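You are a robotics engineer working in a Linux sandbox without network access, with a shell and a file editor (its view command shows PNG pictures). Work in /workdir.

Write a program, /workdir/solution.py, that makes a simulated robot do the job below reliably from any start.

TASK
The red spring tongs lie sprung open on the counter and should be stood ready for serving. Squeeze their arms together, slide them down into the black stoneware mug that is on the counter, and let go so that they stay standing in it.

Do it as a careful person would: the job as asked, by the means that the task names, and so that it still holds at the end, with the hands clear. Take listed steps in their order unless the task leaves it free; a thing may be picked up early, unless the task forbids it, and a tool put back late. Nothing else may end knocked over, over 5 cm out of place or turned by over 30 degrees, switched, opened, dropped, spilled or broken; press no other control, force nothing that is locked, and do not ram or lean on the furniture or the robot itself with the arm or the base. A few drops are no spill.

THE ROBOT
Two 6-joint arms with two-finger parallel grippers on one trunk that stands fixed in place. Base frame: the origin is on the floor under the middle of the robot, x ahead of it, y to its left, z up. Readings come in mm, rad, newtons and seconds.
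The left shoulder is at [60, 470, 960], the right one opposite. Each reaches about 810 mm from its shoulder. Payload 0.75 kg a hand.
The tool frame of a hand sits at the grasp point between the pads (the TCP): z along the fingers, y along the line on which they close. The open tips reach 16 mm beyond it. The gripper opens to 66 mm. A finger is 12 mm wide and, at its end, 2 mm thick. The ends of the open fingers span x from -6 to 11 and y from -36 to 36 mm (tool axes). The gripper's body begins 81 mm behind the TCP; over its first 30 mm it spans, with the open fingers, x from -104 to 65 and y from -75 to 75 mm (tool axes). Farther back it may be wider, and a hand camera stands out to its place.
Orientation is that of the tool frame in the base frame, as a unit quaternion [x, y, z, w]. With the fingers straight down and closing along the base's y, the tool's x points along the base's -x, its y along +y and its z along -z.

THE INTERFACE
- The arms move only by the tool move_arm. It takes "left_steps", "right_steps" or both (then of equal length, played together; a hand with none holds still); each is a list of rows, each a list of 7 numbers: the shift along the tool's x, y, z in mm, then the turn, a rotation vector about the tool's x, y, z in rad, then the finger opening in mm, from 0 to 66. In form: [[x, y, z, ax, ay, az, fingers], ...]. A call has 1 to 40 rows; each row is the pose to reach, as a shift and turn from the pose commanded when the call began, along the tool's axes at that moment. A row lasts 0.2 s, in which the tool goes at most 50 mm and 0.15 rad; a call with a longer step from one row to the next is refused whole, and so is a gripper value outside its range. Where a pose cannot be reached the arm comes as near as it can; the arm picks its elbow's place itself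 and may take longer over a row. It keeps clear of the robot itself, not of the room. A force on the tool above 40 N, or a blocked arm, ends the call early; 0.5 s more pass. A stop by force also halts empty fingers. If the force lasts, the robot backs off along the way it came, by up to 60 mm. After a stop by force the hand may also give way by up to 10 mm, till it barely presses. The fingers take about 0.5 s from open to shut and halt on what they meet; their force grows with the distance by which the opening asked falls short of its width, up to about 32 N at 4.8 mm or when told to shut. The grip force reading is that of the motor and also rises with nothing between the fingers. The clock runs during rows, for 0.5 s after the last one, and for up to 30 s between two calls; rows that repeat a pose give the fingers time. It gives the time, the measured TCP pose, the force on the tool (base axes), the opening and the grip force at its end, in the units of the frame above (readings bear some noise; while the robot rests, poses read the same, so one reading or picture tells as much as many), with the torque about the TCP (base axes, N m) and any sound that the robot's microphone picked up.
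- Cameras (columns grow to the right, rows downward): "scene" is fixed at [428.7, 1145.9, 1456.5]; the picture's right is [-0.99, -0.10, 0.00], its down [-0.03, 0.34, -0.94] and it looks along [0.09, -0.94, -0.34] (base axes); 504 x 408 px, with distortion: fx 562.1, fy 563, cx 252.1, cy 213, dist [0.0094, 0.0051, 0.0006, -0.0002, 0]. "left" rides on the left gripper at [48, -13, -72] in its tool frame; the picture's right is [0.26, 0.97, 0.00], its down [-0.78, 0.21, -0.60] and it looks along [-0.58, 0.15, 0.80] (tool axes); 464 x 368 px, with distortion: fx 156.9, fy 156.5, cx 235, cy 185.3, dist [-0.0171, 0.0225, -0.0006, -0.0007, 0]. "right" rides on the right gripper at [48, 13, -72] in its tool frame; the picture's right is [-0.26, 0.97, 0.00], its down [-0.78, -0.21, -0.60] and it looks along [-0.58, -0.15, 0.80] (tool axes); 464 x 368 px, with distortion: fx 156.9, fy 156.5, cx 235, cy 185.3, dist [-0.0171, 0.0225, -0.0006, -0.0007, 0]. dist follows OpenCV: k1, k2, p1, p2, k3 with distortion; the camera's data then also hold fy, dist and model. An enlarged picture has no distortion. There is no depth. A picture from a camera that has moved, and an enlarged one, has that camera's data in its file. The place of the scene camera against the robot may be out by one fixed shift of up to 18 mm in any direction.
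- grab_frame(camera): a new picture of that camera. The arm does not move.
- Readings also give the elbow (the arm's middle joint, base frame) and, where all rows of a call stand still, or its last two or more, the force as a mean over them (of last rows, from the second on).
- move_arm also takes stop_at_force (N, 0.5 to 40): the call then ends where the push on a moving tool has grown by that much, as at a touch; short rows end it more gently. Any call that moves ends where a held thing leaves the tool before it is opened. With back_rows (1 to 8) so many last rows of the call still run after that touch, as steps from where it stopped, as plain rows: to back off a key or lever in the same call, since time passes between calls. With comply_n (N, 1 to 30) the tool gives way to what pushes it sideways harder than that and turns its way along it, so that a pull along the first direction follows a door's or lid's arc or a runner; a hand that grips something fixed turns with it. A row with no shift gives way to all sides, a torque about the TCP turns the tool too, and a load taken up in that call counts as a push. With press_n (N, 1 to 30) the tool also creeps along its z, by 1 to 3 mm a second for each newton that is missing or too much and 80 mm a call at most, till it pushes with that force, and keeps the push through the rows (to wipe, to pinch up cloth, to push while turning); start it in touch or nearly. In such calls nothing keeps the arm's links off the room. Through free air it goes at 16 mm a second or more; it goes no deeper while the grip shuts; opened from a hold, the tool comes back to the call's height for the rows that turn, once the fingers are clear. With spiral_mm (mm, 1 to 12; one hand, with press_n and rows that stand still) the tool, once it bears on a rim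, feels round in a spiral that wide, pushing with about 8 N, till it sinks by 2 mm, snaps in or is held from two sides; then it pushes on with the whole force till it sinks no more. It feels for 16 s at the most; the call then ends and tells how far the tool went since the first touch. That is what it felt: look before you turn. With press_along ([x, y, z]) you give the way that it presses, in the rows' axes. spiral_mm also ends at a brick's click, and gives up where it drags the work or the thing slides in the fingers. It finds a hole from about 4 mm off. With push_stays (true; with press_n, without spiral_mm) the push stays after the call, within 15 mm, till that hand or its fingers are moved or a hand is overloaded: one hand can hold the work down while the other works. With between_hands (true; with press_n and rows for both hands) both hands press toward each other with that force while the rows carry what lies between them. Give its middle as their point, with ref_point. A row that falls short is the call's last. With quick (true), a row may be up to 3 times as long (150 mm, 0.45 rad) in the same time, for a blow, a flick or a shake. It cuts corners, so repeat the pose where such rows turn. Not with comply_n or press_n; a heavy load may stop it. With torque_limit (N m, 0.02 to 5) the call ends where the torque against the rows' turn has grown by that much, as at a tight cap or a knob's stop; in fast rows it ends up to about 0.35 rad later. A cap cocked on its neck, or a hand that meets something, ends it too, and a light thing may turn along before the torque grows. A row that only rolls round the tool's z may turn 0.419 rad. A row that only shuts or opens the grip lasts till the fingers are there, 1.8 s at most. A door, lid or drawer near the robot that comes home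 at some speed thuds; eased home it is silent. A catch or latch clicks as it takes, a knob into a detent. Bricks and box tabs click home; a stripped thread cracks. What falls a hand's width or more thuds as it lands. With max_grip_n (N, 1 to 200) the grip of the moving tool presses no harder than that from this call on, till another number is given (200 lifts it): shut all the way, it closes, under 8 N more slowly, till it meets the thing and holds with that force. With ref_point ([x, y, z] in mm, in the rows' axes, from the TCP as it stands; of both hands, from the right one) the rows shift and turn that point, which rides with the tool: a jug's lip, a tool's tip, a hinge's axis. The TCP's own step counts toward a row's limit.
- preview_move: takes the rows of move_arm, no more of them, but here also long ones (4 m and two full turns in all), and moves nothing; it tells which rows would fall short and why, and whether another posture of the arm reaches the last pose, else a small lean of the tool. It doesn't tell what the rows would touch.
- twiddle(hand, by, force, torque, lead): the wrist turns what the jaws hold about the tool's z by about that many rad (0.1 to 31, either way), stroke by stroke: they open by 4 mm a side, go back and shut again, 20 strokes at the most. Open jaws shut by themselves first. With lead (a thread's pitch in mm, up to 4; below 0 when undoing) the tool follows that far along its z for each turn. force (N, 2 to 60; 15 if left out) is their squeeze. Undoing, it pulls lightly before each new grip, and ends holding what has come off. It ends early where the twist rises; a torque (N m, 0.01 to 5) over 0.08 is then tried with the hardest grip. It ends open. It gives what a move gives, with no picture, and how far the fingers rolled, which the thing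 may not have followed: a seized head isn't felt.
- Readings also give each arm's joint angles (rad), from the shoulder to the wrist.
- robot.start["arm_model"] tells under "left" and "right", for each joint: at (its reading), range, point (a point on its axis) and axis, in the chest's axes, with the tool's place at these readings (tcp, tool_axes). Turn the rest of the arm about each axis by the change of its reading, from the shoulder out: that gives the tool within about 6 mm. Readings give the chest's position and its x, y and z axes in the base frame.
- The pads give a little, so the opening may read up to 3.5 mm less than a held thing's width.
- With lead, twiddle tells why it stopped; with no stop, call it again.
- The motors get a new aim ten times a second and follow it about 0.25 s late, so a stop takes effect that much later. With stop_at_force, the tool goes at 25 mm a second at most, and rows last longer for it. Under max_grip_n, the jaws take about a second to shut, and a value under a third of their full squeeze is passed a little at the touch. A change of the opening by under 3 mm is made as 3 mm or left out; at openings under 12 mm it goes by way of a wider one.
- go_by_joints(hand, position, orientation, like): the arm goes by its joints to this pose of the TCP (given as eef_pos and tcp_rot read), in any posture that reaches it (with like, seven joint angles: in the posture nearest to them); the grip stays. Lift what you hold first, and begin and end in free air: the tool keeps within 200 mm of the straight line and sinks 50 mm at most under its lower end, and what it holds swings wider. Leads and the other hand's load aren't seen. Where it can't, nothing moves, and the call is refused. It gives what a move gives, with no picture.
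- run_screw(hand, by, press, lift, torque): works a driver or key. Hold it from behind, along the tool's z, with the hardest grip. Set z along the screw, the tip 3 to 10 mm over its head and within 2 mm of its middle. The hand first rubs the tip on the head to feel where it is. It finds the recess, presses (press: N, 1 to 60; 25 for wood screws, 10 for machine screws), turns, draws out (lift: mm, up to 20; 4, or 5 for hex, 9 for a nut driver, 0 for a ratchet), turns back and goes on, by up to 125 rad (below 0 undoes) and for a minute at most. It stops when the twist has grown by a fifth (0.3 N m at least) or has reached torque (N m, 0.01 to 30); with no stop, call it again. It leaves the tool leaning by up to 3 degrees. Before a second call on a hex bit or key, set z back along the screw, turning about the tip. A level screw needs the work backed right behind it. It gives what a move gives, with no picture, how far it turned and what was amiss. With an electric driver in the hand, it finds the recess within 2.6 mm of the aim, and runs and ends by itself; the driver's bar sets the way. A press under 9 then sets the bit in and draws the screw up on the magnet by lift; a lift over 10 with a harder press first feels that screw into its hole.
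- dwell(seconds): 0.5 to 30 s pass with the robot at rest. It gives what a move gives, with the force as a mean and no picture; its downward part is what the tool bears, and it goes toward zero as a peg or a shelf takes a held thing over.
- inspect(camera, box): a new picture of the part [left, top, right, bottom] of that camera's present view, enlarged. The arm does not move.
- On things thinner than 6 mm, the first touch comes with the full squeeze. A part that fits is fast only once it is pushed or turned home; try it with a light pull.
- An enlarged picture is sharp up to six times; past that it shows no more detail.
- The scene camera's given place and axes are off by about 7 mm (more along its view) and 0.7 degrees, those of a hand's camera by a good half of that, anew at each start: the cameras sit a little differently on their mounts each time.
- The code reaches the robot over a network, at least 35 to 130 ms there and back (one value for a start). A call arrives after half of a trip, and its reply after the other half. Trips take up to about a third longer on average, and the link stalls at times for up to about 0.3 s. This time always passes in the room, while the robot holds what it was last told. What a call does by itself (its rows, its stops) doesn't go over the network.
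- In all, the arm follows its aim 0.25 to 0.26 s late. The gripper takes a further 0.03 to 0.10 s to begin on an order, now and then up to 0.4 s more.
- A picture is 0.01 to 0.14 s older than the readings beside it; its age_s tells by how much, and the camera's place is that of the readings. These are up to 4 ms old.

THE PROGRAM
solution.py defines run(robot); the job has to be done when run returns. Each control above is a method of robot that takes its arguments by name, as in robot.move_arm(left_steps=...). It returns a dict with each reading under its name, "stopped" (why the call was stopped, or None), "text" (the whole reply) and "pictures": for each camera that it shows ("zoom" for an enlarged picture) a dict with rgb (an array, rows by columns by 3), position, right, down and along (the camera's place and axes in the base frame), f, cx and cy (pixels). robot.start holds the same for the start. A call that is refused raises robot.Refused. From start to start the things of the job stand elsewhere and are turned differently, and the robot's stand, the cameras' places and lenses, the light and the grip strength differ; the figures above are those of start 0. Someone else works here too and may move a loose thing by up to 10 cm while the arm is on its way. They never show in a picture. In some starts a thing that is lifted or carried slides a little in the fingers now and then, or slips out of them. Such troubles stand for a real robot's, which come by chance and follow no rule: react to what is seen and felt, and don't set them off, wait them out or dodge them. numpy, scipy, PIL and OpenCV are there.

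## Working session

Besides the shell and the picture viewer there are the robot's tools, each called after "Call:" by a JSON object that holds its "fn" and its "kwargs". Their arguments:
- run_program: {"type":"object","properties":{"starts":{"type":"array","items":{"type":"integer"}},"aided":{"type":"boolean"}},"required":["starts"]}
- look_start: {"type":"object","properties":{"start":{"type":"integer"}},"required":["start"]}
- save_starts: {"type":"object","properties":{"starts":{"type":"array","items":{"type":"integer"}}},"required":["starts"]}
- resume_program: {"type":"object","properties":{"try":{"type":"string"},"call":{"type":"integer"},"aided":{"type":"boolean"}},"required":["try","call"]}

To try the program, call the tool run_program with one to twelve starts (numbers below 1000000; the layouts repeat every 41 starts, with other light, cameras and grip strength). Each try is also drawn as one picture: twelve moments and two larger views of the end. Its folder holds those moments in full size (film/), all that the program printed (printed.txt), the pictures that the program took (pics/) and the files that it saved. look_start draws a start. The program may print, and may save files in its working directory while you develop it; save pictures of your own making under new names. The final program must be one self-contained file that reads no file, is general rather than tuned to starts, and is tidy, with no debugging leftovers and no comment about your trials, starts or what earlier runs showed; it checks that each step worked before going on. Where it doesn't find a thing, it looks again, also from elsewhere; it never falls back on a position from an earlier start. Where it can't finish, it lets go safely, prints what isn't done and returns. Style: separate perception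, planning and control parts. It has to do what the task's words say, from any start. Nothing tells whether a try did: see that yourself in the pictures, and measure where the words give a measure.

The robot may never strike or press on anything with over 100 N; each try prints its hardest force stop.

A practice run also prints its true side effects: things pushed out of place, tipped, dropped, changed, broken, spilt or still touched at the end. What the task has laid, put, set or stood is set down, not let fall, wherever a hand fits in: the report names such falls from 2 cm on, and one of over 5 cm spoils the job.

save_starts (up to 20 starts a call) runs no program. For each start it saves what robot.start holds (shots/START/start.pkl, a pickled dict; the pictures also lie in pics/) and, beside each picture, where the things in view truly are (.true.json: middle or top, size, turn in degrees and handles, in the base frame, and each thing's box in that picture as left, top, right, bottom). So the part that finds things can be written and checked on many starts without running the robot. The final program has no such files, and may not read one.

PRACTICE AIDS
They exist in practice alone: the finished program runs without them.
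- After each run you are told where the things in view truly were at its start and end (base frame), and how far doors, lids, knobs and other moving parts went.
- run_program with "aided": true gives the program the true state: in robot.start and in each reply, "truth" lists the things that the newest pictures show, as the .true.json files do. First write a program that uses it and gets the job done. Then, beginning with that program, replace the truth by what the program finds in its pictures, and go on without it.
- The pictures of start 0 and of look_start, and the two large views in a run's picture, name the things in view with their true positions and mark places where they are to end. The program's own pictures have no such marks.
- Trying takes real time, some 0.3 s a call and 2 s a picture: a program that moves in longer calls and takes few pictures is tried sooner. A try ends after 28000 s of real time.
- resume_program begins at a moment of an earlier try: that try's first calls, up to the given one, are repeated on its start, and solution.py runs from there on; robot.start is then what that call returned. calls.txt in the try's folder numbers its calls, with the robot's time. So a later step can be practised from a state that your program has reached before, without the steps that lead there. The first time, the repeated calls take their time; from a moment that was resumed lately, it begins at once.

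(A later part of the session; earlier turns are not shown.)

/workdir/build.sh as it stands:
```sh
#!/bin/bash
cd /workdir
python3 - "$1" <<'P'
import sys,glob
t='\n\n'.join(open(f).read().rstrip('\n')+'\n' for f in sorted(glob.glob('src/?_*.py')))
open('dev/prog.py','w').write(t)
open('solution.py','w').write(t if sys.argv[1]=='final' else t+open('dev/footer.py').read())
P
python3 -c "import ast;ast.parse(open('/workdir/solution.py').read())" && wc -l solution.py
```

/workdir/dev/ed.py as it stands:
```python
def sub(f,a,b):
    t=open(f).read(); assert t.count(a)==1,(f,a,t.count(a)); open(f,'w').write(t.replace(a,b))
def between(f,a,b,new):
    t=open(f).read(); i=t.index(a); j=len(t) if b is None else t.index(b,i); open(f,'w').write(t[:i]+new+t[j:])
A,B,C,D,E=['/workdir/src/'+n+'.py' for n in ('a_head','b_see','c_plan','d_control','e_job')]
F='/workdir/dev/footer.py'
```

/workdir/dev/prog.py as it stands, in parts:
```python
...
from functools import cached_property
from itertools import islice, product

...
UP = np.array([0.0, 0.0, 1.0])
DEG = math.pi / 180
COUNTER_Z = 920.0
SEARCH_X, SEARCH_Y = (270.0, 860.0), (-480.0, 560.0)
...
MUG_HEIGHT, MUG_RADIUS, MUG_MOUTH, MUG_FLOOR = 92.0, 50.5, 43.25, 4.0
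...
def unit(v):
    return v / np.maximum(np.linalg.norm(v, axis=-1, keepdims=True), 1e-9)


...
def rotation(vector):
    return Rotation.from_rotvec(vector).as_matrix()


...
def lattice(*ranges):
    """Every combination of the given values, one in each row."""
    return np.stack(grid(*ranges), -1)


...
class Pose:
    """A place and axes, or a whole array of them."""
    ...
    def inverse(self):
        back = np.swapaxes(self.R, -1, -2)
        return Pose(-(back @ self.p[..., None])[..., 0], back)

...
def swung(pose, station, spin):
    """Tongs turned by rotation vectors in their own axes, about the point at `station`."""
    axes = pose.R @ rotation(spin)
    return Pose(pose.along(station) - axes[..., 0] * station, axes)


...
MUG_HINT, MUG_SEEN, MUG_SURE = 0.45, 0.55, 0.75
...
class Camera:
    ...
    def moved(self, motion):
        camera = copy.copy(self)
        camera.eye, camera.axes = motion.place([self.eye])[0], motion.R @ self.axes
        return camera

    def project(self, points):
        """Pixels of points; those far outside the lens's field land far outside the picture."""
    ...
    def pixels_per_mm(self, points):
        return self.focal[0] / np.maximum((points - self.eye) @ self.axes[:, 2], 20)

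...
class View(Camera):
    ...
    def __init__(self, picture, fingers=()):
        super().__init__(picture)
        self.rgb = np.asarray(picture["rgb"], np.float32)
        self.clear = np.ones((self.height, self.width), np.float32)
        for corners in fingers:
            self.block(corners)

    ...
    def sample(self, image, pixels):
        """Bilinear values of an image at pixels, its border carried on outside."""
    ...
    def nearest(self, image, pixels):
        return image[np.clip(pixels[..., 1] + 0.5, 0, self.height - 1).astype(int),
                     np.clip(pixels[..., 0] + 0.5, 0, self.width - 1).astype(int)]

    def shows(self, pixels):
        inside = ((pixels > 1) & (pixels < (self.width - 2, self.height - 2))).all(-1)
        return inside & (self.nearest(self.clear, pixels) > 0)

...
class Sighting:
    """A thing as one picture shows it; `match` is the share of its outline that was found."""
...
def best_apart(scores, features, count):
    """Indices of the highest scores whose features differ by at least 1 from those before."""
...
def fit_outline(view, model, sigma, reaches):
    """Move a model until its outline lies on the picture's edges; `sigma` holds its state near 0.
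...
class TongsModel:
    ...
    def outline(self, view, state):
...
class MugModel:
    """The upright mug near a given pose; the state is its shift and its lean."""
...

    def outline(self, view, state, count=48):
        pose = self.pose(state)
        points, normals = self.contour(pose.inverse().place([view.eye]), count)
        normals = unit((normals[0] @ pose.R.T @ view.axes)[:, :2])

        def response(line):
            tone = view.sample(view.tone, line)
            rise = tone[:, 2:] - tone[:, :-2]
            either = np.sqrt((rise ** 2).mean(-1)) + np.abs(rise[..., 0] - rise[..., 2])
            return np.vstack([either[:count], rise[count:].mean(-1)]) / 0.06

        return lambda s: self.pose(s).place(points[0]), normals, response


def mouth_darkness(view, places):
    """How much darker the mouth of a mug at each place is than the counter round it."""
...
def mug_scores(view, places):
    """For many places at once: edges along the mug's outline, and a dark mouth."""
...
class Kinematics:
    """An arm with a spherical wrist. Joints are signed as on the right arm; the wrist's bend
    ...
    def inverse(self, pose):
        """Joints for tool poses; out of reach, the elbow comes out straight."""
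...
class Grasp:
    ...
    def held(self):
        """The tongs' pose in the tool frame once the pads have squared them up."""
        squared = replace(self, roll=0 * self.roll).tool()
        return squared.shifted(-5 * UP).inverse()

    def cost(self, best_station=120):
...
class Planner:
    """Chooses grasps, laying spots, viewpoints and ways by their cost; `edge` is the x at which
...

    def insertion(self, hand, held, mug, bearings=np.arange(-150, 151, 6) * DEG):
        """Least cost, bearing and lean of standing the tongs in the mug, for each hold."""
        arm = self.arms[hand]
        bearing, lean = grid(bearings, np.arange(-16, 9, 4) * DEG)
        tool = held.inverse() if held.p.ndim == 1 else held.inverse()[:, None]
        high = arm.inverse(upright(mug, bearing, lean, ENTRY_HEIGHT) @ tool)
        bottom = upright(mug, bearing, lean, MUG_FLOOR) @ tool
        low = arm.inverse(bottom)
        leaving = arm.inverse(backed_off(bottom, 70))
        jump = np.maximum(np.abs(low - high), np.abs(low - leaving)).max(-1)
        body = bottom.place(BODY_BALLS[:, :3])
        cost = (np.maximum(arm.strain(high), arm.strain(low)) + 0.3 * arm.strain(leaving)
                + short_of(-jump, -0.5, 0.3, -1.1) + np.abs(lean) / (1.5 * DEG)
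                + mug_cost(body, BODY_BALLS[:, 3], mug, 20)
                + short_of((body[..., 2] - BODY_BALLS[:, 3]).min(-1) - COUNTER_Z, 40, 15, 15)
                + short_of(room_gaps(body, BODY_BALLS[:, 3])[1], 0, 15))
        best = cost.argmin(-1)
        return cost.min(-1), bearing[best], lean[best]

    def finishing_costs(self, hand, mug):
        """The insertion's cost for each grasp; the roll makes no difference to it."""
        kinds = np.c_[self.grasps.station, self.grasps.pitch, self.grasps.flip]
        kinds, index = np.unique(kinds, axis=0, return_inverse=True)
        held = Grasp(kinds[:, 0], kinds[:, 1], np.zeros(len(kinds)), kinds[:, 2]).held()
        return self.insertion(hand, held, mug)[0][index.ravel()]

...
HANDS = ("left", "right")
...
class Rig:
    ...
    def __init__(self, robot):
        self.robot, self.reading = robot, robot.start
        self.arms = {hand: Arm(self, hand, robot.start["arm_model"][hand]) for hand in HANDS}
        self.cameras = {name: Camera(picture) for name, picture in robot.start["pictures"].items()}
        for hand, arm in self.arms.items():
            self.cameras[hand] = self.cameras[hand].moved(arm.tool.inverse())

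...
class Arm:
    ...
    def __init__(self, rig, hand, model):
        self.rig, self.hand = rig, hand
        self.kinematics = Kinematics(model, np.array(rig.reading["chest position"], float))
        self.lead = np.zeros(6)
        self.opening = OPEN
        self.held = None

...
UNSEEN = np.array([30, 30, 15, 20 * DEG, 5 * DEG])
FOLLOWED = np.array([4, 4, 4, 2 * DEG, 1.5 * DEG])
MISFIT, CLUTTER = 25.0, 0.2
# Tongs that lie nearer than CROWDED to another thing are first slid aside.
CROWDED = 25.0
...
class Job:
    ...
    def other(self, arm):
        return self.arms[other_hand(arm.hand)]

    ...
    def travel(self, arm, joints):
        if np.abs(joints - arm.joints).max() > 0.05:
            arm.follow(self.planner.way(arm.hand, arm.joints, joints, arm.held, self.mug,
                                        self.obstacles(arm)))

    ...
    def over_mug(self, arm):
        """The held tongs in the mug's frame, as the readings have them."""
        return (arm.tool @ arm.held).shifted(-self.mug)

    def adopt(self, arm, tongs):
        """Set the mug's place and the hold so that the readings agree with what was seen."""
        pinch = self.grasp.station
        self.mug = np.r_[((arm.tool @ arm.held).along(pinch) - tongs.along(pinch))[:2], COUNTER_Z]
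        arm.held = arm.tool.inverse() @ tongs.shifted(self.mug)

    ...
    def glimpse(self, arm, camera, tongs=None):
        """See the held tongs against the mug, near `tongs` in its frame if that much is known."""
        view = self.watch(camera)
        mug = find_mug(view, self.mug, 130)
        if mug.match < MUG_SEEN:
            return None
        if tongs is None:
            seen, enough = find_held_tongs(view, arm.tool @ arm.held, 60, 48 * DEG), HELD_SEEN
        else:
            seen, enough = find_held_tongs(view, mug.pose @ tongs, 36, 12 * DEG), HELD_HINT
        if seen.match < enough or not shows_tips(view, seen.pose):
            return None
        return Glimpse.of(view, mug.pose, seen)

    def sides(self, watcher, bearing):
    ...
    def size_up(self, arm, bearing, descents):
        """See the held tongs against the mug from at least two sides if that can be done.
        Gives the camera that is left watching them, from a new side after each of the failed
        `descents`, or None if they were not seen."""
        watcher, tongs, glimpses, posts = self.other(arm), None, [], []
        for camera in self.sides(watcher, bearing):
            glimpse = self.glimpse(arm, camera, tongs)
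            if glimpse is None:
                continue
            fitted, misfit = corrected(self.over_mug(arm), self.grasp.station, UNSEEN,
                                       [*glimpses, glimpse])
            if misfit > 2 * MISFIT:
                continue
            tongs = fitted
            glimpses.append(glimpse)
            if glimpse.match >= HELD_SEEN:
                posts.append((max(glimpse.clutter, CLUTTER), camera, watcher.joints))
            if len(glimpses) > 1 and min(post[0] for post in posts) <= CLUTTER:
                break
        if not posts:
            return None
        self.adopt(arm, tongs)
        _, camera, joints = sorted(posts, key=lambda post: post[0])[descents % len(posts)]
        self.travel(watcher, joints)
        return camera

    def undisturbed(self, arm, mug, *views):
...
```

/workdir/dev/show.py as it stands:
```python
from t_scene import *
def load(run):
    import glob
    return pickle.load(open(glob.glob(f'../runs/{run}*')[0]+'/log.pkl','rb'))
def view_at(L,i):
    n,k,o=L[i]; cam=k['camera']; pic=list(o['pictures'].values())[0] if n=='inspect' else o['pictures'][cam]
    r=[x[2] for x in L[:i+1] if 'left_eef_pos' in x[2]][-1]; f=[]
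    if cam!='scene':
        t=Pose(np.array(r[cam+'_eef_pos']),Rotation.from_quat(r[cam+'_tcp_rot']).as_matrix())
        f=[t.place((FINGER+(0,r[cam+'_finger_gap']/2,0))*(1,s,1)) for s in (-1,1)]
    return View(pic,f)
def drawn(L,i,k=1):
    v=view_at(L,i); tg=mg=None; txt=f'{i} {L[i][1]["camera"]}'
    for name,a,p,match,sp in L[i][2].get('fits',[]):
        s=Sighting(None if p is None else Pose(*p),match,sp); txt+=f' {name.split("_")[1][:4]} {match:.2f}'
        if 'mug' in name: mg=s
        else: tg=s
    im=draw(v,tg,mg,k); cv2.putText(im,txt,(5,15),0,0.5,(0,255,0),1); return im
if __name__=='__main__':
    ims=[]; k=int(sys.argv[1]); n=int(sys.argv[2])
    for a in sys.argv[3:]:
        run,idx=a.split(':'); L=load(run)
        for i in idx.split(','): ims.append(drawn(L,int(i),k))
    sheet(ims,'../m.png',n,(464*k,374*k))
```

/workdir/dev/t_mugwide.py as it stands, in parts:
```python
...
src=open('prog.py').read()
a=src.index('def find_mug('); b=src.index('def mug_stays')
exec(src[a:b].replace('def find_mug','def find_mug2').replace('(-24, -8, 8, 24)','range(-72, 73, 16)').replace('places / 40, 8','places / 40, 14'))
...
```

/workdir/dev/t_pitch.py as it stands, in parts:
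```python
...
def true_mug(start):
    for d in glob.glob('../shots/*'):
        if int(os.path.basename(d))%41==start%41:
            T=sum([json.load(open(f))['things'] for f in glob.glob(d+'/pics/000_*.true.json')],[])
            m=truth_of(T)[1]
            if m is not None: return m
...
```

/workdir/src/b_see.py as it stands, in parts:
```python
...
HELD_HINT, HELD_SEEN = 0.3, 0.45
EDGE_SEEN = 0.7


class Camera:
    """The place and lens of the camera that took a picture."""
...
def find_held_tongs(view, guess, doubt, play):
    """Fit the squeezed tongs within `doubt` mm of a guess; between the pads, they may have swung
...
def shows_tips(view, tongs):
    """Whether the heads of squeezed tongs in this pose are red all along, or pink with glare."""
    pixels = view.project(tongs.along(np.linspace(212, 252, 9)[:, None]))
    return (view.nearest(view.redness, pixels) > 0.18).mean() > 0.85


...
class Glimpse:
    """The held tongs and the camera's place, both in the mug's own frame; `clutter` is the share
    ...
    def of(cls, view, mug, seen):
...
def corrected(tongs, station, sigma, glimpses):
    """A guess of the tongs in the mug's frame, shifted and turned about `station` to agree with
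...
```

```bash
cd /workdir/dev; cat > t_sharp.py <<'P'
from t_pitch import *
def crispness(view, pose):
    place, normals, _ = MugModel(pose).outline(view, np.zeros(5))
    pixels = view.project(place(np.zeros(5)))
    tone = view.sample(view.tone, pixels[:, None] + np.arange(-4, 4.1, 0.5)[:, None] * normals[:, None])
    rise = tone[:, 2:] - tone[:, :-2]
    steep = (np.sqrt((rise ** 2).mean(-1)) + np.abs(rise[..., 0] - rise[..., 2])) / 0.06
    crisp = np.maximum(steep[:, 5:10].max(1) - steep[:, [0, -1]].mean(1), 0)
    shown = view.shows(pixels)
    return (crisp / (crisp + 0.3) * shown).sum() / max(shown.sum(), 48)
if __name__=='__main__':
    part=int(sys.argv[1]); out=[]
    files=sorted(glob.glob('../runs/0[23]*/log.pkl')+glob.glob('../runs/01[2-9]*/log.pkl'))[::-1]
    for f in files[part::2]:
        L=pickle.load(open(f,'rb')); name=f.split('/')[2]; tm=true_mug(int(name.split('start')[1])); cnt=0
        for i,(n,k,o) in enumerate(L):
            for fit in o.get('fits',[]):
                if fit[0]!='find_mug' or n=='start' or (k['camera']!='scene' and len(fit[1])==2 and fit[1][1]>=100): continue
                v=view_at(L,i); out.append((name,i,k['camera'],len(fit[1]),v.eye,tm,[(p.p,p.R,m,crispness(v,p)) for p,m in all_mugs(v,*fit[1]) if m>0.4]))
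    pickle.dump(out,open(f'sharp{part}.pkl','wb'))
P
(OMP_NUM_THREADS=1 OPENBLAS_NUM_THREADS=1 timeout 560 python3 t_sharp.py 0 & OMP_NUM_THREADS=1 OPENBLAS_NUM_THREADS=1 timeout 560 python3 t_sharp.py 1; wait)
cat > t_sharp2.py <<'P'
import pickle,numpy as np,collections
np.set_printoptions(precision=2,suppress=True,linewidth=150)
O=pickle.load(open('sharp0.pkl','rb'))+pickle.load(open('sharp1.pkl','rb'))
for t,key in (('match',lambda h:h[2]),('sharp',lambda h:(min(h[2],0.55),h[3])),('prod',lambda h:h[2]*h[3])):
    C=collections.defaultdict(list)
    for name,i,cam,na,eye,tm,H in O:
        if not H: continue
        h=max(H,key=key)
        if h[2]<0.55: continue
        C[(cam=='scene',na)].append((np.linalg.norm((h[0]-tm)[:2]),h[2],h[3]))
    for k in sorted(C):
        a=np.array(C[k]); e=a[:,0]; print(t,k,len(e),'<30',(e<30).sum(),'<55',(e<55).sum(),'<110',(e<110).sum(),'far',(e>=110).sum(),'crisp good',np.percentile(a[e<55,2],[0,2,10,50]),'crisp far',np.percentile(a[e>=110,2],[10,50,90,100]) if (e>=110).any() else '')
P
python3 t_sharp2.py
```

```text
match (False, 0) 177 <30 147 <55 155 <110 157 far 20 crisp good [0.71 0.78 0.81 0.86] crisp far [0.55 0.65 0.7  0.75]
match (False, 2) 13 <30 9 <55 11 <110 11 far 2 crisp good [0.52 0.54 0.63 0.71] crisp far [0.45 0.48 0.51 0.52]
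match (True, 0) 264 <30 216 <55 252 <110 253 far 11 crisp good [0.75 0.77 0.82 0.87] crisp far [0.63 0.69 0.74 0.78]
match (True, 2) 233 <30 107 <55 216 <110 227 far 6 crisp good [0.58 0.64 0.7  0.79] crisp far [0.47 0.5  0.52 0.53]
sharp (False, 0) 177 <30 147 <55 155 <110 156 far 21 crisp good [0.71 0.78 0.81 0.86] crisp far [0.55 0.65 0.74 0.79]
sharp (False, 2) 13 <30 9 <55 11 <110 11 far 2 crisp good [0.52 0.54 0.63 0.73] crisp far [0.45 0.48 0.51 0.52]
sharp (True, 0) 264 <30 217 <55 253 <110 253 far 11 crisp good [0.6  0.78 0.83 0.88] crisp far [0.63 0.69 0.74 0.78]
sharp (True, 2) 233 <30 112 <55 216 <110 227 far 6 crisp good [0.58 0.66 0.71 0.79] crisp far [0.47 0.5  0.52 0.53]
prod (False, 0) 177 <30 147 <55 155 <110 157 far 20 crisp good [0.71 0.78 0.81 0.86] crisp far [0.55 0.65 0.7  0.75]
prod (False, 2) 12 <30 9 <55 11 <110 11 far 1 crisp good [0.52 0.54 0.63 0.73] crisp far [0.52 0.52 0.52 0.52]
prod (True, 0) 264 <30 216 <55 253 <110 253 far 11 crisp good [0.6  0.77 0.82 0.88] crisp far [0.63 0.69 0.74 0.78]
prod (True, 2) 232 <30 112 <55 215 <110 226 far 6 crisp good [0.61 0.65 0.71 0.79] crisp far [0.47 0.5  0.52 0.53]
```

```bash
cd /workdir; cp -r src src_bak6; python3 - <<'P'
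import sys; sys.path.insert(0,'/workdir/dev')
from ed import *
s=open(B).read()
a=s.index('def find_mug('); b=s.index('def mug_stays')
new='''def mug_places(view, guess, doubt):
    """Places on the counter, all over or near a guess, where a mug's mouth would be dark."""
    step = 2 if guess is None else max(2, int(view.pixels_per_mm(guess) * 3))
    pixels = lattice(np.arange(0, view.width, step), np.arange(0, view.height, step))
    grey = view.tone.mean(-1)
    dark = grey < cv2.blur(grey, (40 * step + 1, 40 * step + 1)) - 0.1
    rays = view.rays(pixels[view.nearest(dark, pixels) & view.shows(pixels)])
    rays = rays[rays[:, 2] < -0.02]
    places = np.vstack([view.eye + rays * (COUNTER_Z + MUG_HEIGHT + off - view.eye[2]) / rays[:, 2:]
                        for off in (-24, -8, 8, 24)]) - UP * MUG_HEIGHT
    if guess is None:
        low, high = np.array([SEARCH_X, SEARCH_Y]).T
        places = places[((places[:, :2] > low) & (places[:, :2] < high)).all(1)]
    else:
        places = places[np.linalg.norm((places - guess)[:, :2], axis=1) < doubt]
    return places[mouth_darkness(view, places) > 0.2] if len(places) else places


def fit_mugs(view, guess, doubt):
    """Fits of the mug's outline, begun from the most promising places."""
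    places = mug_places(view, guess, doubt)
    if not len(places):
        return
    for i in best_apart(mug_scores(view, places), places / 40, 8):
        wide = float(np.clip(8 * view.pixels_per_mm(places[i]), 3, 16))
        model = MugModel(Pose(places[i], np.eye(3)))
        state, match = fit_outline(view, model, (40, 40, 25, 3 * DEG, 3 * DEG),
                                   (wide, wide, 0.6 * wide, 3, 2, 2))
        if mouth_darkness(view, model.pose(state).p[None])[0] > 0.2:
            yield Sighting(model.pose(state), match)


def crispness(view, mug):
    """How much of a mug's outline lies on sharp edges, rather than on the shading inside it."""
    state = np.zeros(5)
    place, normals, _ = MugModel(mug).outline(view, state)
    pixels = view.project(place(state))
    across = pixels[:, None] + np.arange(-4, 4.1, 0.5)[:, None] * normals[:, None]
    steep = MugModel.contrast(view.sample(view.tone, across))
    peak = np.maximum(steep[:, 5:10].max(1) - steep[:, [0, -1]].mean(1), 0)
    shown = view.shows(pixels)
    return (peak / (peak + 0.3) * shown).sum() / max(shown.sum(), 0.5 * len(shown))


def find_mug(view, guess=None, doubt=0.0):
    """Search the counter for the mug, all over or within `doubt` mm of a guess. Near a guess, a
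    hand's camera is also tried as pitched up and down from where it is read."""
    fits = list(fit_mugs(view, guess, doubt))
    if guess is not None and view.on_hand:
        for spin in rotation(np.outer([-5, 5], unit(np.cross(guess - view.eye, UP))) * DEG):
            motion = Pose(view.eye - spin @ view.eye, spin)
            fits += [replace(fit, pose=motion.inverse() @ fit.pose)
                     for fit in fit_mugs(view.moved(motion), guess, doubt)]
    return max(fits, key=lambda fit: (min(fit.match, MUG_SEEN), crispness(view, fit.pose)),
               default=Sighting(None, 0.0))


'''
open(B,'w').write(s[:a]+new+s[b:])
sub(B,'''        self.clear = np.ones((self.height, self.width), np.float32)
''','''        self.clear = np.ones((self.height, self.width), np.float32)
        self.on_hand = len(fingers) > 0
''')
sub(B,'''    def outline(self, view, state, count=48):
        pose = self.pose(state)
        points, normals = self.contour''','''    @staticmethod
    def contrast(tones):
        """How much light and hue change, either way, along rows of samples."""
        rise = tones[:, 2:] - tones[:, :-2]
        return (np.sqrt((rise ** 2).mean(-1)) + np.abs(rise[..., 0] - rise[..., 2])) / 0.06

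    def outline(self, view, state, count=48):
        pose = self.pose(state)
        points, normals = self.contour''')
sub(B,'''            tone = view.sample(view.tone, line)
            rise = tone[:, 2:] - tone[:, :-2]
            either = np.sqrt((rise ** 2).mean(-1)) + np.abs(rise[..., 0] - rise[..., 2])
            return np.vstack([either[:count], rise[count:].mean(-1)]) / 0.06
''','''            body, mouth = np.split(view.sample(view.tone, line), 2)
            return np.vstack([self.contrast(body), (mouth[:, 2:] - mouth[:, :-2]).mean(-1) / 0.06])
''')
P
./build.sh dev; cd dev; sed -i 's/v=View(pic(n)); print(n,.eye.,v.eye)/v=View(pic(n)); v.on_hand=True; print(n,"eye",v.eye)/' t_36.py; python3 t_36.py
python3 - <<'P'
import glob,re,numpy as np
M={1:[],2:[],3:[]}; rows=[]
for f in sorted(glob.glob('../runs/03[0-4]*/events.txt')):
    prev=''
    for l in open(f):
        if ' corrected ' in l:
            n=l.count('[',l.index('from'))-1; m=float(re.search(r'misfit ([\d.]+)',l).group(1))
            if n>1:
                M[min(n,3)].append(m)
                if m>15: print(f.split('/')[2],l.strip())
for k in (2,3): print(k,len(M[k]),np.percentile(M[k],[10,50,75,90,95,100]) if M[k] else '')
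P
```

```text
1913 solution.py
(np.float64(-0.9999838155196347), np.int64(10), 0)
tips [ 543.9 -124.8 1055.7] pivot [ 544.7 -126.1 1315.7]
73 eye [ 461.8  226.3 1193.9]
 mug 0.8541666666666666 [ 549.9 -132.7  965. ] [-6.6  0.2 -0.1]
  free 0.66 tips [ -4.2  -3.6 121.2] pivot [ 47.5 -79.5 364.4] showstips True clutter 0.05
  near None
  fit tips [  0.9 -24.3 111.9] pivot [ 40.8 -56.  366.8] misfit 8.295229371144107
75 eye [ 108.   179.3 1267.8]
 mug 0.6770833333333334 [ 476.2 -161.9  920.1] [-4.   3.9  0. ]
  free 0.64 tips [ -3.4  -7.6 119.5] pivot [ 38.2 -36.8 374.5] showstips True clutter 0.0
  near 0.66 tips [ -2.9  -7.8 119.4] pivot [ 27.5 -27.9 376.8] showstips True clutter 0.0
  fit tips [ -2.7  -8.6 118.6] pivot [ 40.3 -43.6 372.6] misfit 11.846213097286773
78 eye [ 371.6  150.1 1269.7]
 mug 0.8854166666666666 [ 520.7 -145.7  962.8] [-5.8  0.5 -0.2]
  free 0.76 tips [ -0.8 -10.1 114.2] pivot [ 37.4 -35.2 370.2] showstips True clutter 0.05
  near 0.75 tips [ -0.8 -10.  114.2] pivot [ 37.4 -35.2 370.2] showstips True clutter 0.05
  fit tips [ -3.1  -7.2 118.4] pivot [ 40.7 -43.  372.2] misfit 12.612370231495214
80 eye [ 461.8  225.2 1192.4]
 mug 0.875 [ 549.5 -130.5  966. ] [-6.8  0.3 -0.1]
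  free 0.74 tips [ -5.   -3.2 117.8] pivot [ 37.3 -42.3 371.4] showstips True clutter 0.05
  near 0.74 tips [ -2.5 -11.9 114.8] pivot [ 35.4 -36.2 370.9] showstips True clutter 0.05
  fit tips [ -3.2  -7.2 118. ] pivot [ 39.1 -41.6 372.2] misfit 13.074444932360807
030_start126 [707] corrected tips [ -1.   3. 134.] -> [ -2.  11. 145.] spin [-0. -7. -3.] misfit 35.8 from [[-1.0, 0.0, 132.0], [25.0, -31.0, 138.0]] true foot 137.0 tilt 91
030_start126 [739] corrected tips [ -2.   4. 138.] -> [ -7.  22. 154.] spin [  0. -11.  -4.] misfit 55.1 from [[-2.0, -3.0, 133.0], [34.0, -43.0, 141.0]] true foot 138.0 tilt 88
031_start167 [35] corrected tips [ -2.  -2. 141.] -> [-23.  35. 162.] spin [-0. -8. -4.] misfit 17.9 from [[-20.0, 16.0, 148.0], [-22.0, 35.0, 169.0]] true foot 146.0 tilt 86
033_start181 [26] corrected tips [  0.  -2. 144.] -> [ -7.  -2. 141.] spin [ 0. -5.  5.] misfit 20.4 from [[-1.0, 12.0, 134.0], [13.0, 3.0, 134.0]] true foot 143.0 tilt 89
033_start183 [47] corrected tips [ -0.  -1. 138.] -> [  9.   1. 155.] spin [ 0. -1.  6.] misfit 15.1 from [[33.0, 15.0, 146.0], [14.0, -4.0, 149.0]] true foot 157.0 tilt 90
2 103 [ 0.7   2.3   4.3   8.48 13.36 55.1 ]
3 0 
```

```bash
cd /workdir; python3 - <<'P'
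import sys; sys.path.insert(0,'/workdir/dev')
from ed import *
sub(A,'from itertools import islice, product','from itertools import combinations, islice, product')
sub(B,'''EDGE_SEEN = 0.7
''','''EDGE_SEEN = 0.7
# The most that sightings of the held tongs may disagree, as a sum of squared standard errors.
MISFIT = 30.0
''')
s=open(B).read().rstrip('\n')+'''


def agreed(tongs, station, sigma, glimpses):
    """The guess as corrected by the most glimpses that agree, and their indices."""
    for count in range(len(glimpses), 0, -1):
        fits = [(*corrected(tongs, station, sigma, [glimpses[i] for i in group]), group)
                for group in combinations(range(len(glimpses)), count)]
        fitted, misfit, group = min(fits, key=lambda fit: fit[1])
        if misfit < MISFIT:
            return fitted, group
    return None, ()


'''
open(B,'w').write(s)
sub(E,'MISFIT, CLUTTER = 25.0, 0.2\n','CLUTTER = 0.2\n')
sub(E,'''        if tongs is None:
            seen, enough = find_held_tongs(view, arm.tool @ arm.held, 60, 48 * DEG), HELD_SEEN
        else:
            seen, enough = find_held_tongs(view, mug.pose @ tongs, 36, 12 * DEG), HELD_HINT
        if seen.match < enough or not shows_tips(view, seen.pose):
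            return None
        return Glimpse.of(view, mug.pose, seen)
''','''        searches = [(arm.tool @ arm.held, 60, 48 * DEG, HELD_SEEN)]
        if tongs is not None:
            searches.insert(0, (mug.pose @ tongs, 36, 12 * DEG, HELD_HINT))
        for guess, doubt, play, enough in searches:
            seen = find_held_tongs(view, guess, doubt, play)
            if seen.match >= enough and shows_tips(view, seen.pose):
                return Glimpse.of(view, mug.pose, seen)
        return None
''')
sub(E,'''        watcher, tongs, glimpses, posts = self.other(arm), None, [], []
''','''        watcher, tongs, glimpses, posts, good = self.other(arm), None, [], [], []
''')
s=open(E).read()
a=s.index('            fitted, misfit = corrected(self.over_mug(arm), self.grasp.station, UNSEEN,'); b=s.index('        self.travel(watcher, joints)')
s=s[:a]+'''            glimpses.append(glimpse)
            posts.append((camera, watcher.joints))
            tongs, group = agreed(self.over_mug(arm), self.grasp.station, UNSEEN, glimpses)
            good = sorted((i for i in group if glimpses[i].match >= HELD_SEEN),
                          key=lambda i: max(glimpses[i].clutter, CLUTTER))
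            if len(group) > 1 and good and glimpses[good[0]].clutter <= CLUTTER:
                break
        if not good:
            return None
        self.adopt(arm, tongs)
        camera, joints = posts[good[descents % len(good)]]
'''+s[b:]
open(E,'w').write(s)
P
./build.sh dev; tail -5 src/b_see.py | cat -A | tail -4; tail -4 src_bak6/b_see.py | cat -A; cat runs/035_start31/printed.txt; python3 - <<'P'
import glob,re,collections
C=collections.Counter()
for f in sorted(glob.glob('runs/03[1-4]*/events.txt')):
    L=open(f).read().split('\n'); n=0
    for i,l in enumerate(L):
        if ' find_held_tongs ' in l and ' find_mug ' in L[i-1]:
            w=l.split(); ok='corrected' in L[i+1]; C[(w[2]=='scene',ok)]+=1
            if not ok: print(f.split('/')[1],l[:110])
print(C)
P
```

```text
1924 solution.py
            return fitted, group$
    return None, ()$
$
$
        return np.concatenate(parts)$
$
    fit = least_squares(misses, np.zeros(5))$
    return pose(fit.x), 2 * fit.cost$
The left hand is to stand the tongs in the mug.
Starting over: this hand does not reach the mug.
The right hand is to stand the tongs in the mug.
Starting over: this hand does not reach the mug.
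The right hand is to stand the tongs in the mug.
Done: the tongs stand in the mug.
031_start126 [28] find_held_tongs left insp 0.36 [ 459. -248. 1256.] dir [ 0.06 -0.07 -1.  ] sp -0.014 err [-28.  -4.  20.]
031_start126 [30] find_held_tongs left insp 0.27 [ 452. -260. 1260.] dir [-0.03 -0.01 -1.  ] sp -0.014 err [-35. -16.  25.]
031_start167 [33] find_held_tongs left insp 0.38 [ 463. -274. 1275.] dir [ 0.01 -0.03 -1.  ] sp -0.014 err [-33. -19.  38.]
031_start167 [65] find_held_tongs left insp 0.31 [ 481. -279. 1261.] dir [ 0.02 -0.07 -1.  ] sp -0.014 err [-25. -19.  34.]
031_start167 [67] find_held_tongs left insp 0.00  0.0s
032_start167 [25] find_held_tongs left insp 0.24 [ 458. -248. 1272.] dir [ 0.04 -0.03 -1.  ] sp -0.012 err [-29.   2.  34.]
033_start183 [45] find_held_tongs right insp 0.68 [ 571.  -58. 1253.] dir [-0.1   0.05 -0.99] sp -0.013 err [ 1. -8.  8.] 0
Counter({(False, True): 96, (False, False): 7, (True, True): 1})
```

Call:
{"fn": "run_program", "kwargs": {"starts": [36,31,282,277]}}

```text
start 36: the program ran to its end; ended at 149 s after 73 calls; force stops 0; side effects: none; picture: runs/040_start36/film.png
truly, at the start (base frame, mm): tongs middle [479.0, 260.0, 935.0], turned 165.0 degrees; stoneware mug middle [556.0, -122.0, 966.0], turned 17.0 degrees
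truly, at the end (base frame, mm): tongs middle [539.0, -147.0, 1060.0], turned 81.0 degrees; fat mug top [540.0, -127.0, 924.0], turned 17.0 degrees; left front burner knob middle [430.0, -725.0, 935.0], turned to 0.0 degrees (shut 0.0, open 240.0); left back burner knob middle [540.0, -725.0, 935.0], turned to 0.0 degrees (shut 0.0, open 240.0)
truly, parts that move: left front burner knob turns from 0 (shut) to 240 (open) degrees: 0 at the start, 0 to 0 on the way, 0 at the end; coffee drawer slides from 0 (shut) to 420 (open) mm: 0 at the start, 0 to 0 on the way, 0 at the end; top cutlery drawer slides from 0 (shut) to 420 (open) mm: 0 at the start, 0 to 0 on the way, 0 at the end; left back burner knob turns from 0 (shut) to 240 (open) degrees: 0 at the start, 0 to 0 on the way, 0 at the end
The left hand is to lay them down for the other hand.
Starting over: the tongs moved away from under the hand.
The left hand is to lay them down for the other hand.
The right hand is to stand the tongs in the mug.
Done: the tongs stand in the mug.

start 31: the program ran to its end; ended at 77 s after 44 calls; force stops 0; side effects: none; picture: runs/040_start31/film.png
truly, at the start (base frame, mm): tongs middle [450.0, 229.0, 935.0], turned 105.0 degrees; stoneware mug middle [624.0, -32.0, 966.0], turned -162.0 degrees
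truly, at the end (base frame, mm): tongs middle [595.0, -10.0, 1053.0], turned -30.0 degrees; fat mug top [640.0, -26.0, 924.0], turned -162.0 degrees; left front burner knob middle [480.0, -725.0, 935.0], turned to 0.0 degrees (shut 0.0, open 240.0)
truly, parts that move: top cutlery drawer slides from 0 (shut) to 420 (open) mm: 0 at the start, 0 to 0 on the way, 0 at the end; left front burner knob turns from 0 (shut) to 240 (open) degrees: 0 at the start, 0 to 0 on the way, 0 at the end; coffee drawer slides from 0 (shut) to 420 (open) mm: 0 at the start, 0 to 0 on the way, 0 at the end
The left hand is to stand the tongs in the mug.
Done: the tongs stand in the mug.

start 282: the program ran to its end; ended at 140 s after 71 calls; force stops 0; side effects: none; picture: runs/040_start282/film.png
truly, at the start (base frame, mm): tongs middle [479.0, 261.0, 935.0], turned 165.0 degrees; stoneware mug middle [556.0, -122.0, 966.0], turned 17.0 degrees
truly, at the end (base frame, mm): tongs middle [535.0, -146.0, 1060.0], turned 61.0 degrees; fat mug top [540.0, -127.0, 924.0], turned 17.0 degrees; left front burner knob middle [430.0, -725.0, 935.0], turned to 0.0 degrees (shut 0.0, open 240.0); left back burner knob middle [540.0, -725.0, 935.0], turned to 0.0 degrees (shut 0.0, open 240.0)
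truly, parts that move: coffee drawer slides from 0 (shut) to 420 (open) mm: 0 at the start, 0 to 0 on the way, 0 at the end; top cutlery drawer slides from 0 (shut) to 420 (open) mm: 0 at the start, 0 to 0 on the way, 0 at the end; left front burner knob turns from 0 (shut) to 240 (open) degrees: 0 at the start, 0 to 0 on the way, 0 at the end; left back burner knob turns from 0 (shut) to 240 (open) degrees: 0 at the start, 0 to 0 on the way, 0 at the end
The left hand is to lay them down for the other hand.
The right hand is to stand the tongs in the mug.
Done: the tongs stand in the mug.

start 277: the program ran to its end; ended at 80 s after 41 calls; force stops 0; side effects: none; picture: runs/040_start277/film.png
truly, at the start (base frame, mm): tongs middle [450.0, 229.0, 935.0], turned 105.0 degrees; stoneware mug middle [624.0, -32.0, 966.0], turned -162.0 degrees
truly, at the end (base frame, mm): tongs middle [606.0, 11.0, 1054.0], turned -59.0 degrees; fat mug top [640.0, -26.0, 924.0], turned -162.0 degrees; left front burner knob middle [480.0, -725.0, 935.0], turned to 0.0 degrees (shut 0.0, open 240.0); right front burner knob middle [480.0, -835.0, 935.0], turned to 0.0 degrees (shut 0.0, open 240.0)
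truly, parts that move: top cutlery drawer slides from 0 (shut) to 420 (open) mm: 0 at the start, 0 to 0 on the way, 0 at the end; left front burner knob turns from 0 (shut) to 240 (open) degrees: 0 at the start, 0 to 0 on the way, 0 at the end; right front burner knob turns from 0 (shut) to 240 (open) degrees: 0 at the start, 0 to 0 on the way, 0 at the end; left back burner knob turns from 0 (shut) to 240 (open) degrees: 0 at the start, 0 to 0 on the way, 0 at the end; coffee drawer slides from 0 (shut) to 420 (open) mm: 0 at the start, 0 to 0 on the way, 0 at the end
The left hand is to stand the tongs in the mug.
Done: the tongs stand in the mug.
```

```bash
cd /workdir; cut -c1-170 runs/040_start31/events.txt; echo; cut -c1-170 runs/040_start277/events.txt | grep -E "plan|find_mug|corrected|lower"; cat runs/035_start31/calls.txt | wc -l; ls runs/035_start31/pics | grep png | tr '\n' ' '
```

```text
[1] find_mug scene grab 0.77 [642. -48. 953.] lean [ 0. -1.] 0.5s
[2] find_mug left grab 0.52 [634.  98. 928.] lean [-1. -1.] 0.2s
[3] find_mug left insp 0.47 [587. 107. 945.] lean [-0. -3.] 0.1s
[4] find_mug right grab 0.81 [631. -11. 931.] lean [-0. -1.] 0.2s
[7] locate_edge 384.0
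[8] find_lying_tongs scene grab 0.78 [473. 220. 948.] dir [-0.27  0.96  0.  ] sp 0.114 0.3s
[8] plan left s105 p-5 r0 f1 STAND None
[9] follow right [ 296. -471. 1185.] err [-4.2 -0.9  5. ] q [ 0.  -0.6  1.7 -0.   1.6  0. ] F15 gap 66.0 t6.8
[10] follow left [ 469.  235. 1058.] err [-0.1 -0.6 -4.3] q [-0.5  0.4  1.1 -0.1  1.6  0.8] F18 gap 66.0 t11.6
[11] find_lying_tongs left grab 0.86 [468. 216. 928.] dir [-0.21  0.98  0.04] sp 0.116 0.3s
[11] plan left s105 p-5 r0 f1 STAND None
[11] approach neighbours 0 gap inf
[12] follow left [466. 232. 979.] err [-0.1  1.5 -2.5] q [-0.5  0.4  1.3 -0.   1.4  0.9] F8 gap 66.0 t14.6
[13] track_lying_tongs left grab 0.88 [469. 214. 934.] dir [-0.2   0.98  0.06] sp 0.112 0.0s
[14] follow left [466. 226. 963.] err [-1.4  0.5 -2.1] q [-0.5  0.4  1.3 -0.   1.4  0.8] F13 gap 66.0 t16.0
[15] track_lying_tongs left grab 0.86 [470. 213. 934.] dir [-0.2   0.98  0.07] sp 0.107 0.0s
[16] follow left [468. 223. 947.] err [ 1.2 -1.5  3.8] q [-0.5  0.4  1.3 -0.   1.3  0.8] F8 gap 66.0 t17.4
[17] track_lying_tongs left grab 0.85 [471. 211. 934.] dir [-0.2   0.98  0.07] sp 0.108 0.1s
[18] grip left gap 44.0 0.1
[19] touch_down [468. 223. 936.] F[-1.  1.  7.] t21.6
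[20] grip left gap 11.2 27.4
[21] follow left [ 468.  222. 1037.] err [-0.9 -0.3 -8. ] q [-0.5  0.4  1.1 -0.   1.7  0.8] F15 gap 11.2 t25.3
[22] follow left [ 613.   -2. 1214.] err [0.3 1.2 4.1] q [-0.8  0.7  0.8  2.   0.4 -1.9] F26 gap 11.2 t33.2
[23] follow right [ 541. -200. 1170.] err [ 4.1  3.4 -9.6] q [ 0.2  0.3  1.   0.8  1.3 -1. ] F22 gap 66.0 t38.4
[24] find_mug right insp 0.78 [639. -34. 930.] lean [-2. -0.] 0.6s
[24] find_held_tongs right insp 0.82 [ 598.   -4. 1228.] dir [ 0.19 -0.13 -0.97] sp -0.013 0.3s
[24] corrected tips [  5.  -2. 142.] -> [ -4.  12. 136.] spin [0. 3. 1.] misfit 1.0 from [[-6.0, 9.0, 137.0]] 
[25] follow right [ 389. -142. 1204.] err [-0.1  0.3  2.7] q [ 0.9 -0.2  1.6 -0.2  0.8  0.4] F18 gap 66.0 t42.8
[26] find_mug right insp 0.86 [633. -28. 936.] lean [-2.  1.] 0.5s
[26] find_held_tongs right insp 0.67 [ 5.930e+02 -1.000e+00  1.231e+03] dir [ 0.29 -0.08 -0.95] sp -0.015 0.2s
[26] corrected tips [  6.  -2. 142.] -> [ -7.   3. 141.] spin [-0.  3.  4.] misfit 4.8 from [[-6.0, 9.0, 137.0], [12.0, 12.0, 136.0]] 
[27] follow right [ 541. -202. 1171.] err [-0.1 -1.5  1.5] q [ 0.2  0.3  1.   0.8  1.3 -1. ] F23 gap 66.0 t47.1
[28] find_mug right insp 0.84 [639. -34. 929.] lean [-1.  0.] 0.5s
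[29] follow left [ 621.  -14. 1208.] err [-0.5  0.1 -2. ] q [-0.8  0.8  0.7  2.1  0.3 -2. ] F21 gap 11.2 t49.4
[30] stays True 0.85/0.84
[30] find_held_tongs right insp 0.82 [ 606.  -15. 1221.] dir [ 0.21 -0.09 -0.97] sp -0.013 0.3s
[30] corrected tips [  5.  -3. 135.] -> [  3.  -2. 133.] spin [-0. -0.  0.] misfit 0.7 from [[6.0, 3.0, 130.0]] 
[31] follow left [ 624.  -14. 1180.] err [ 1.7  0.9 -0.4] q [-0.8  0.8  0.8  2.4  0.3 -2.3] F7 gap 11.2 t51.3
[32] stays True 0.76/0.84
[32] find_held_tongs right insp 0.81 [ 610.  -18. 1192.] dir [ 0.22 -0.07 -0.97] sp -0.014 0.3s
[32] corrected tips [  8.  -3. 106.] -> [  7.  -3. 105.] spin [0. 0. 0.] misfit 0.3 from [[11.0, 3.0, 101.0]] 
[33] follow left [ 622.  -16. 1142.] err [-0.7 -0.8 -1.9] q [-0.8  0.8  0.9  2.5  0.4 -2.5] F7 gap 11.2 t53.4
[34] stays True 0.74/0.84
[34] find_held_tongs right insp 0.74 [ 612.  -14. 1155.] dir [ 0.18 -0.15 -0.97] sp -0.013 0.3s
[34] corrected tips [ 5. -4. 66.] -> [ 5. -5. 64.] spin [-0. -0.  0.] misfit 0.7 from [[5.0, -5.0, 64.0]] 
[35] follow left [ 622.  -12. 1086.] err [-1.   2.6  8. ] q [-0.8  0.8  1.   2.7  0.6 -2.6] F9 gap 11.2 t56.0
[36] follow left [ 622.  -14. 1086.] err [-0.4  0.6  8.2] q [-0.8  0.8  1.   2.7  0.6 -2.6] F25 gap 11.2 t57.1
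[37] stays True 0.77/0.84
[37] lower True tips [ 8. -4.  9.]
[38] grip left gap 66.0 0.0
[39] follow left [ 526.   37. 1106.] err [ 1.5 -1.1 -6. ] q [-0.8  0.5  1.6  2.7  0.8 -2.7] F20 gap 66.0 t63.4
[40] follow left [ 291.  472. 1186.] err [-8.9  2.   5.5] q [ 0.  -0.6  1.7 -0.   1.6  0. ] F9 gap 66.0 t70.6
[41] find_mug scene insp 0.78 [642. -47. 952.] lean [-0. -1.] 0.3s
[41] find_standing_tongs scene insp 0.28 [ 595.  -38. 1112.] dir [ 0.37 -0.06 -0.93] sp 0.107 0.3s
[42] find_mug left grab 0.00  0.0s
[43] find_mug right insp 0.78 [638. -35. 932.] lean [-2. -1.] 0.6s
[43] find_standing_tongs right insp 0.68 [ 588.   12. 1082.] dir [ 0.38 -0.37 -0.85] sp 0.112 0.3s
[44] follow right [ 295. -469. 1183.] err [-4.9  0.9  2.6] q [ 0.  -0.6  1.7  0.   1.6  0. ] F15 gap 66.0 t77.3

[1] find_mug scene grab 0.80 [641. -37. 925.] lean [1. 0.] 0.5s
[2] find_mug left grab 0.42 [794. 566. 897.] lean [1. 1.] 0.2s
[3] find_mug right grab 0.78 [625.  -5. 933.] lean [ 1. -1.] 0.2s
[7] plan left s105 p-5 r0 f1 STAND None
[10] plan left s105 p-5 r0 f1 STAND None
[23] find_mug right insp 0.73 [620. -35. 934.] lean [-0.  2.] 0.6s
[23] corrected tips [  0.  -3. 142.] -> [ -4.  16. 139.] spin [ 0.  6. -0.] misfit 1.7 from [[2.0, 20.0, 136.0]] 
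[25] find_mug right insp 0.86 [633. -44. 927.] lean [-1.  2.] 0.6s
[25] corrected tips [  0.  -3. 142.] -> [-10.  14. 143.] spin [0. 6. 2.] misfit 3.0 from [[2.0, 20.0, 136.0], [-9.0, 17.0, 143.0]] 
[26] find_mug right insp 0.83 [633. -44. 927.] lean [-1.  2.] 0.5s
[28] corrected tips [  6.  -7. 136.] -> [  2.  -5. 134.] spin [ 0. -1.  0.] misfit 0.7 from [[6.0, 3.0, 130.0]] 
[30] corrected tips [  5.  -8. 107.] -> [  4. -11. 104.] spin [ 0. -0.  1.] misfit 1.7 from [[1.0, -16.0, 105.0]] 
[32] corrected tips [ 7. -7. 69.] -> [  6. -12.  67.] spin [-0.  0.  1.] misfit 1.5 from [[1.0, -21.0, 72.0]] 
[34] lower True tips [ 7. -8.  5.]
[38] find_mug scene insp 0.62 [624. -66. 943.] lean [1. 1.] 0.3s
[39] find_mug left grab 0.23 [559.  59. 846.] lean [ 3. -3.] 0.1s
[40] find_mug right insp 0.75 [633. -45. 928.] lean [-1.  2.] 0.7s
102
000_left.png 000_right.png 000_scene.png 001_scene.png 002_left.png 003_zoom.png 004_right.png 005_scene.png 006_left.png 007_right.png 008_scene.png 012_left.png 015_left.png 017_left.png 019_left.png 029_zoom.png 031_zoom.png 048_scene.png 049_scene.png 052_right.png 054_right.png 056_right.png 059_right.png 068_zoom.png 071_zoom.png 073_zoom.png 087_scene.png 088_scene.png 090_right.png 093_right.png 095_right.png 097_right.png 106_zoom.png 108_zoom.png 111_zoom.png 113_zoom.png 115_zoom.png 117_zoom.png 120_zoom.png 127_zoom.png 
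```

View /workdir/runs/035_start31/film.png

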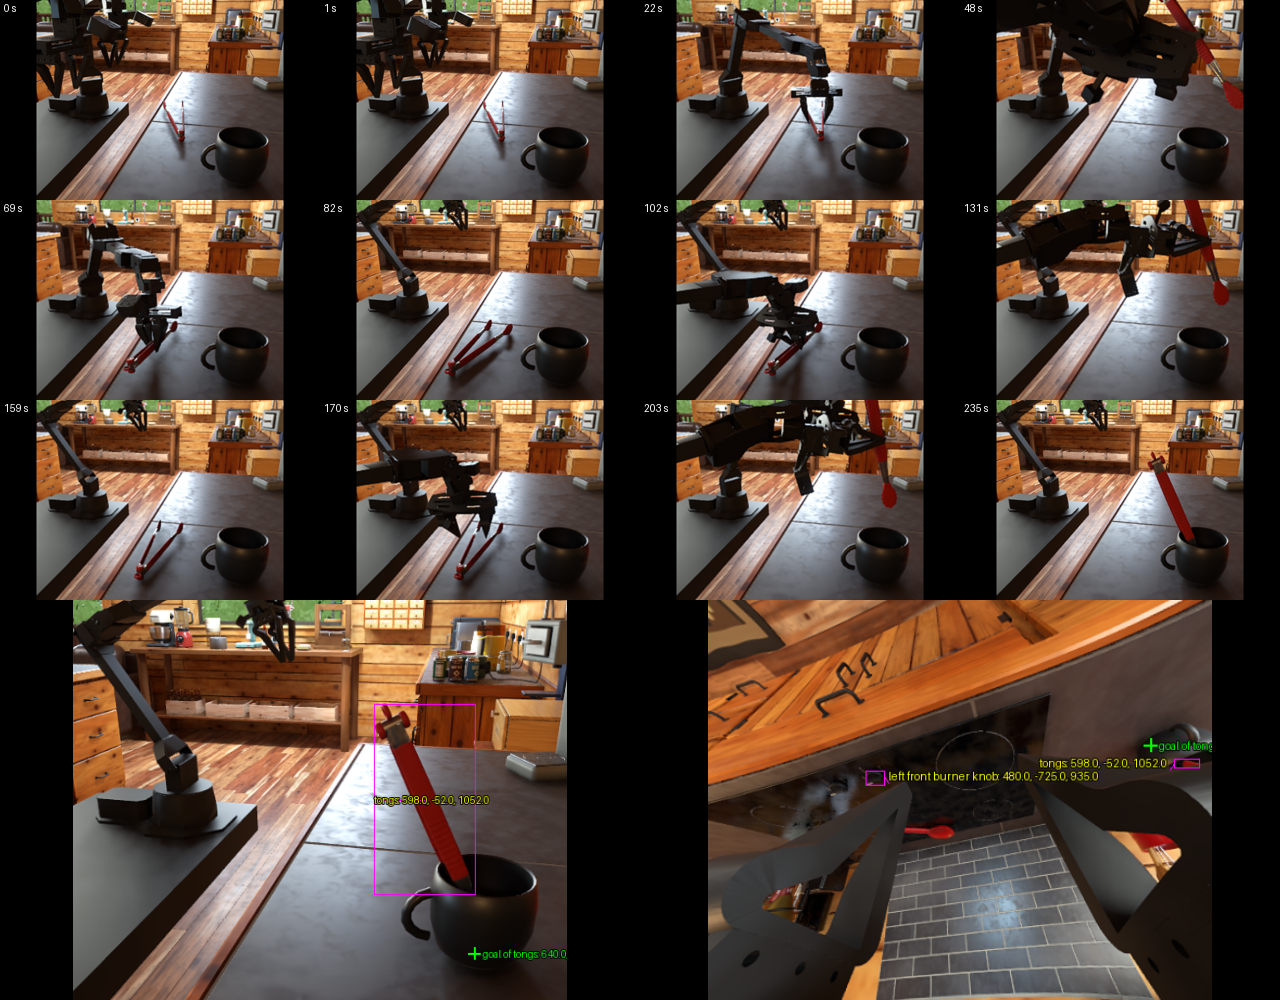

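```bash
cd /workdir/dev; cat > t_reach.py <<'P'
from t_scene import *
s=pickle.load(open('../shots/0/start.pkl','rb'))
arms={h:Kinematics(s['arm_model'][h],np.array(s['chest position'],float)) for h in HANDS}
src=open('prog.py').read(); a=src.index('    def insertion('); b=src.index('    def finishing_costs')
import textwrap
exec(textwrap.dedent(src[a:b]).replace('np.arange(-16, 9, 4)','np.arange(lo, 9, 4)').replace('mug, bearings=','mug, lo, bearings='))
P=Planner(arms); P.edge=384; rng=np.random.default_rng(0)
for mug in ((640,-26),(630,-10),(660,0),(680,0),(700,-20),(720,-130),(600,0)):
  mug=np.r_[mug,920.]
  for hand in HANDS:
    c=P.finishing_costs(hand,mug)+P.grasps.cost(); i=c.argmin(); g=P.grasps[i]
    if not np.isfinite(c[i]): print(mug,hand,'none'); continue
    r=P.insertion(hand,g.held(),mug); out=[]
    for lo in (-16,-20,-24):
        rng=np.random.default_rng(0); bad=0; leans=[]
        for k in range(60):
            h=swung(g.held(),g.station,rng.normal(size=3)*[0,4*DEG,3*DEG]); m=mug+np.r_[rng.normal(size=2)*12,0]
            q=insertion(P,hand,h,m,lo); bad+=not np.isfinite(q[0]); 
            if np.isfinite(q[0]): leans.append(q[2]/DEG)
        out.append(f'lo{lo}: inf {bad}/60 lean {np.mean(leans):.0f}')
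    print(mug[:2],hand,f'cost {c[i]:.1f} s{g.station:.0f} p{g.pitch/DEG:.0f} lean {r[2]/DEG:.0f}',out)
P
python3 t_reach.py
```

```text
[640. -26.] left cost 17.1 s105 p5 lean -16 ['lo-16: inf 2/60 lean -14', 'lo-20: inf 0/60 lean -15', 'lo-24: inf 0/60 lean -16']
[640. -26.] right cost 9.1 s105 p-5 lean -4 ['lo-16: inf 0/60 lean -5', 'lo-20: inf 0/60 lean -5', 'lo-24: inf 0/60 lean -5']
[630. -10.] left cost 12.7 s105 p-5 lean -8 ['lo-16: inf 0/60 lean -6', 'lo-20: inf 0/60 lean -6', 'lo-24: inf 0/60 lean -6']
[630. -10.] right cost 9.6 s105 p-5 lean -4 ['lo-16: inf 0/60 lean -5', 'lo-20: inf 0/60 lean -5', 'lo-24: inf 0/60 lean -5']
[660.   0.] left cost 16.9 s105 p5 lean -16 ['lo-16: inf 2/60 lean -14', 'lo-20: inf 0/60 lean -15', 'lo-24: inf 0/60 lean -16']
[660.   0.] right cost 16.9 s105 p5 lean -16 ['lo-16: inf 3/60 lean -14', 'lo-20: inf 0/60 lean -16', 'lo-24: inf 0/60 lean -16']
[680.   0.] left cost 21.7 s105 p0 lean -16 ['lo-16: inf 12/60 lean -14', 'lo-20: inf 2/60 lean -17', 'lo-24: inf 1/60 lean -18']
[680.   0.] right cost 21.7 s105 p0 lean -16 ['lo-16: inf 16/60 lean -14', 'lo-20: inf 3/60 lean -18', 'lo-24: inf 1/60 lean -19']
[700. -20. 920.] left none
[700. -20.] right cost 23.3 s105 p0 lean -16 ['lo-16: inf 23/60 lean -15', 'lo-20: inf 4/60 lean -18', 'lo-24: inf 1/60 lean -20']
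[ 720. -130.  920.] left none
[ 720. -130.] right cost 12.2 s105 p0 lean -8 ['lo-16: inf 0/60 lean -8', 'lo-20: inf 0/60 lean -8', 'lo-24: inf 0/60 lean -8']
[600.   0.] left cost 6.0 s120 p5 lean 0 ['lo-16: inf 1/60 lean -1', 'lo-20: inf 1/60 lean -1', 'lo-24: inf 1/60 lean -1']
[600.   0.] right cost 6.0 s120 p5 lean 0 ['lo-16: inf 1/60 lean -1', 'lo-20: inf 1/60 lean -1', 'lo-24: inf 1/60 lean -1']
```

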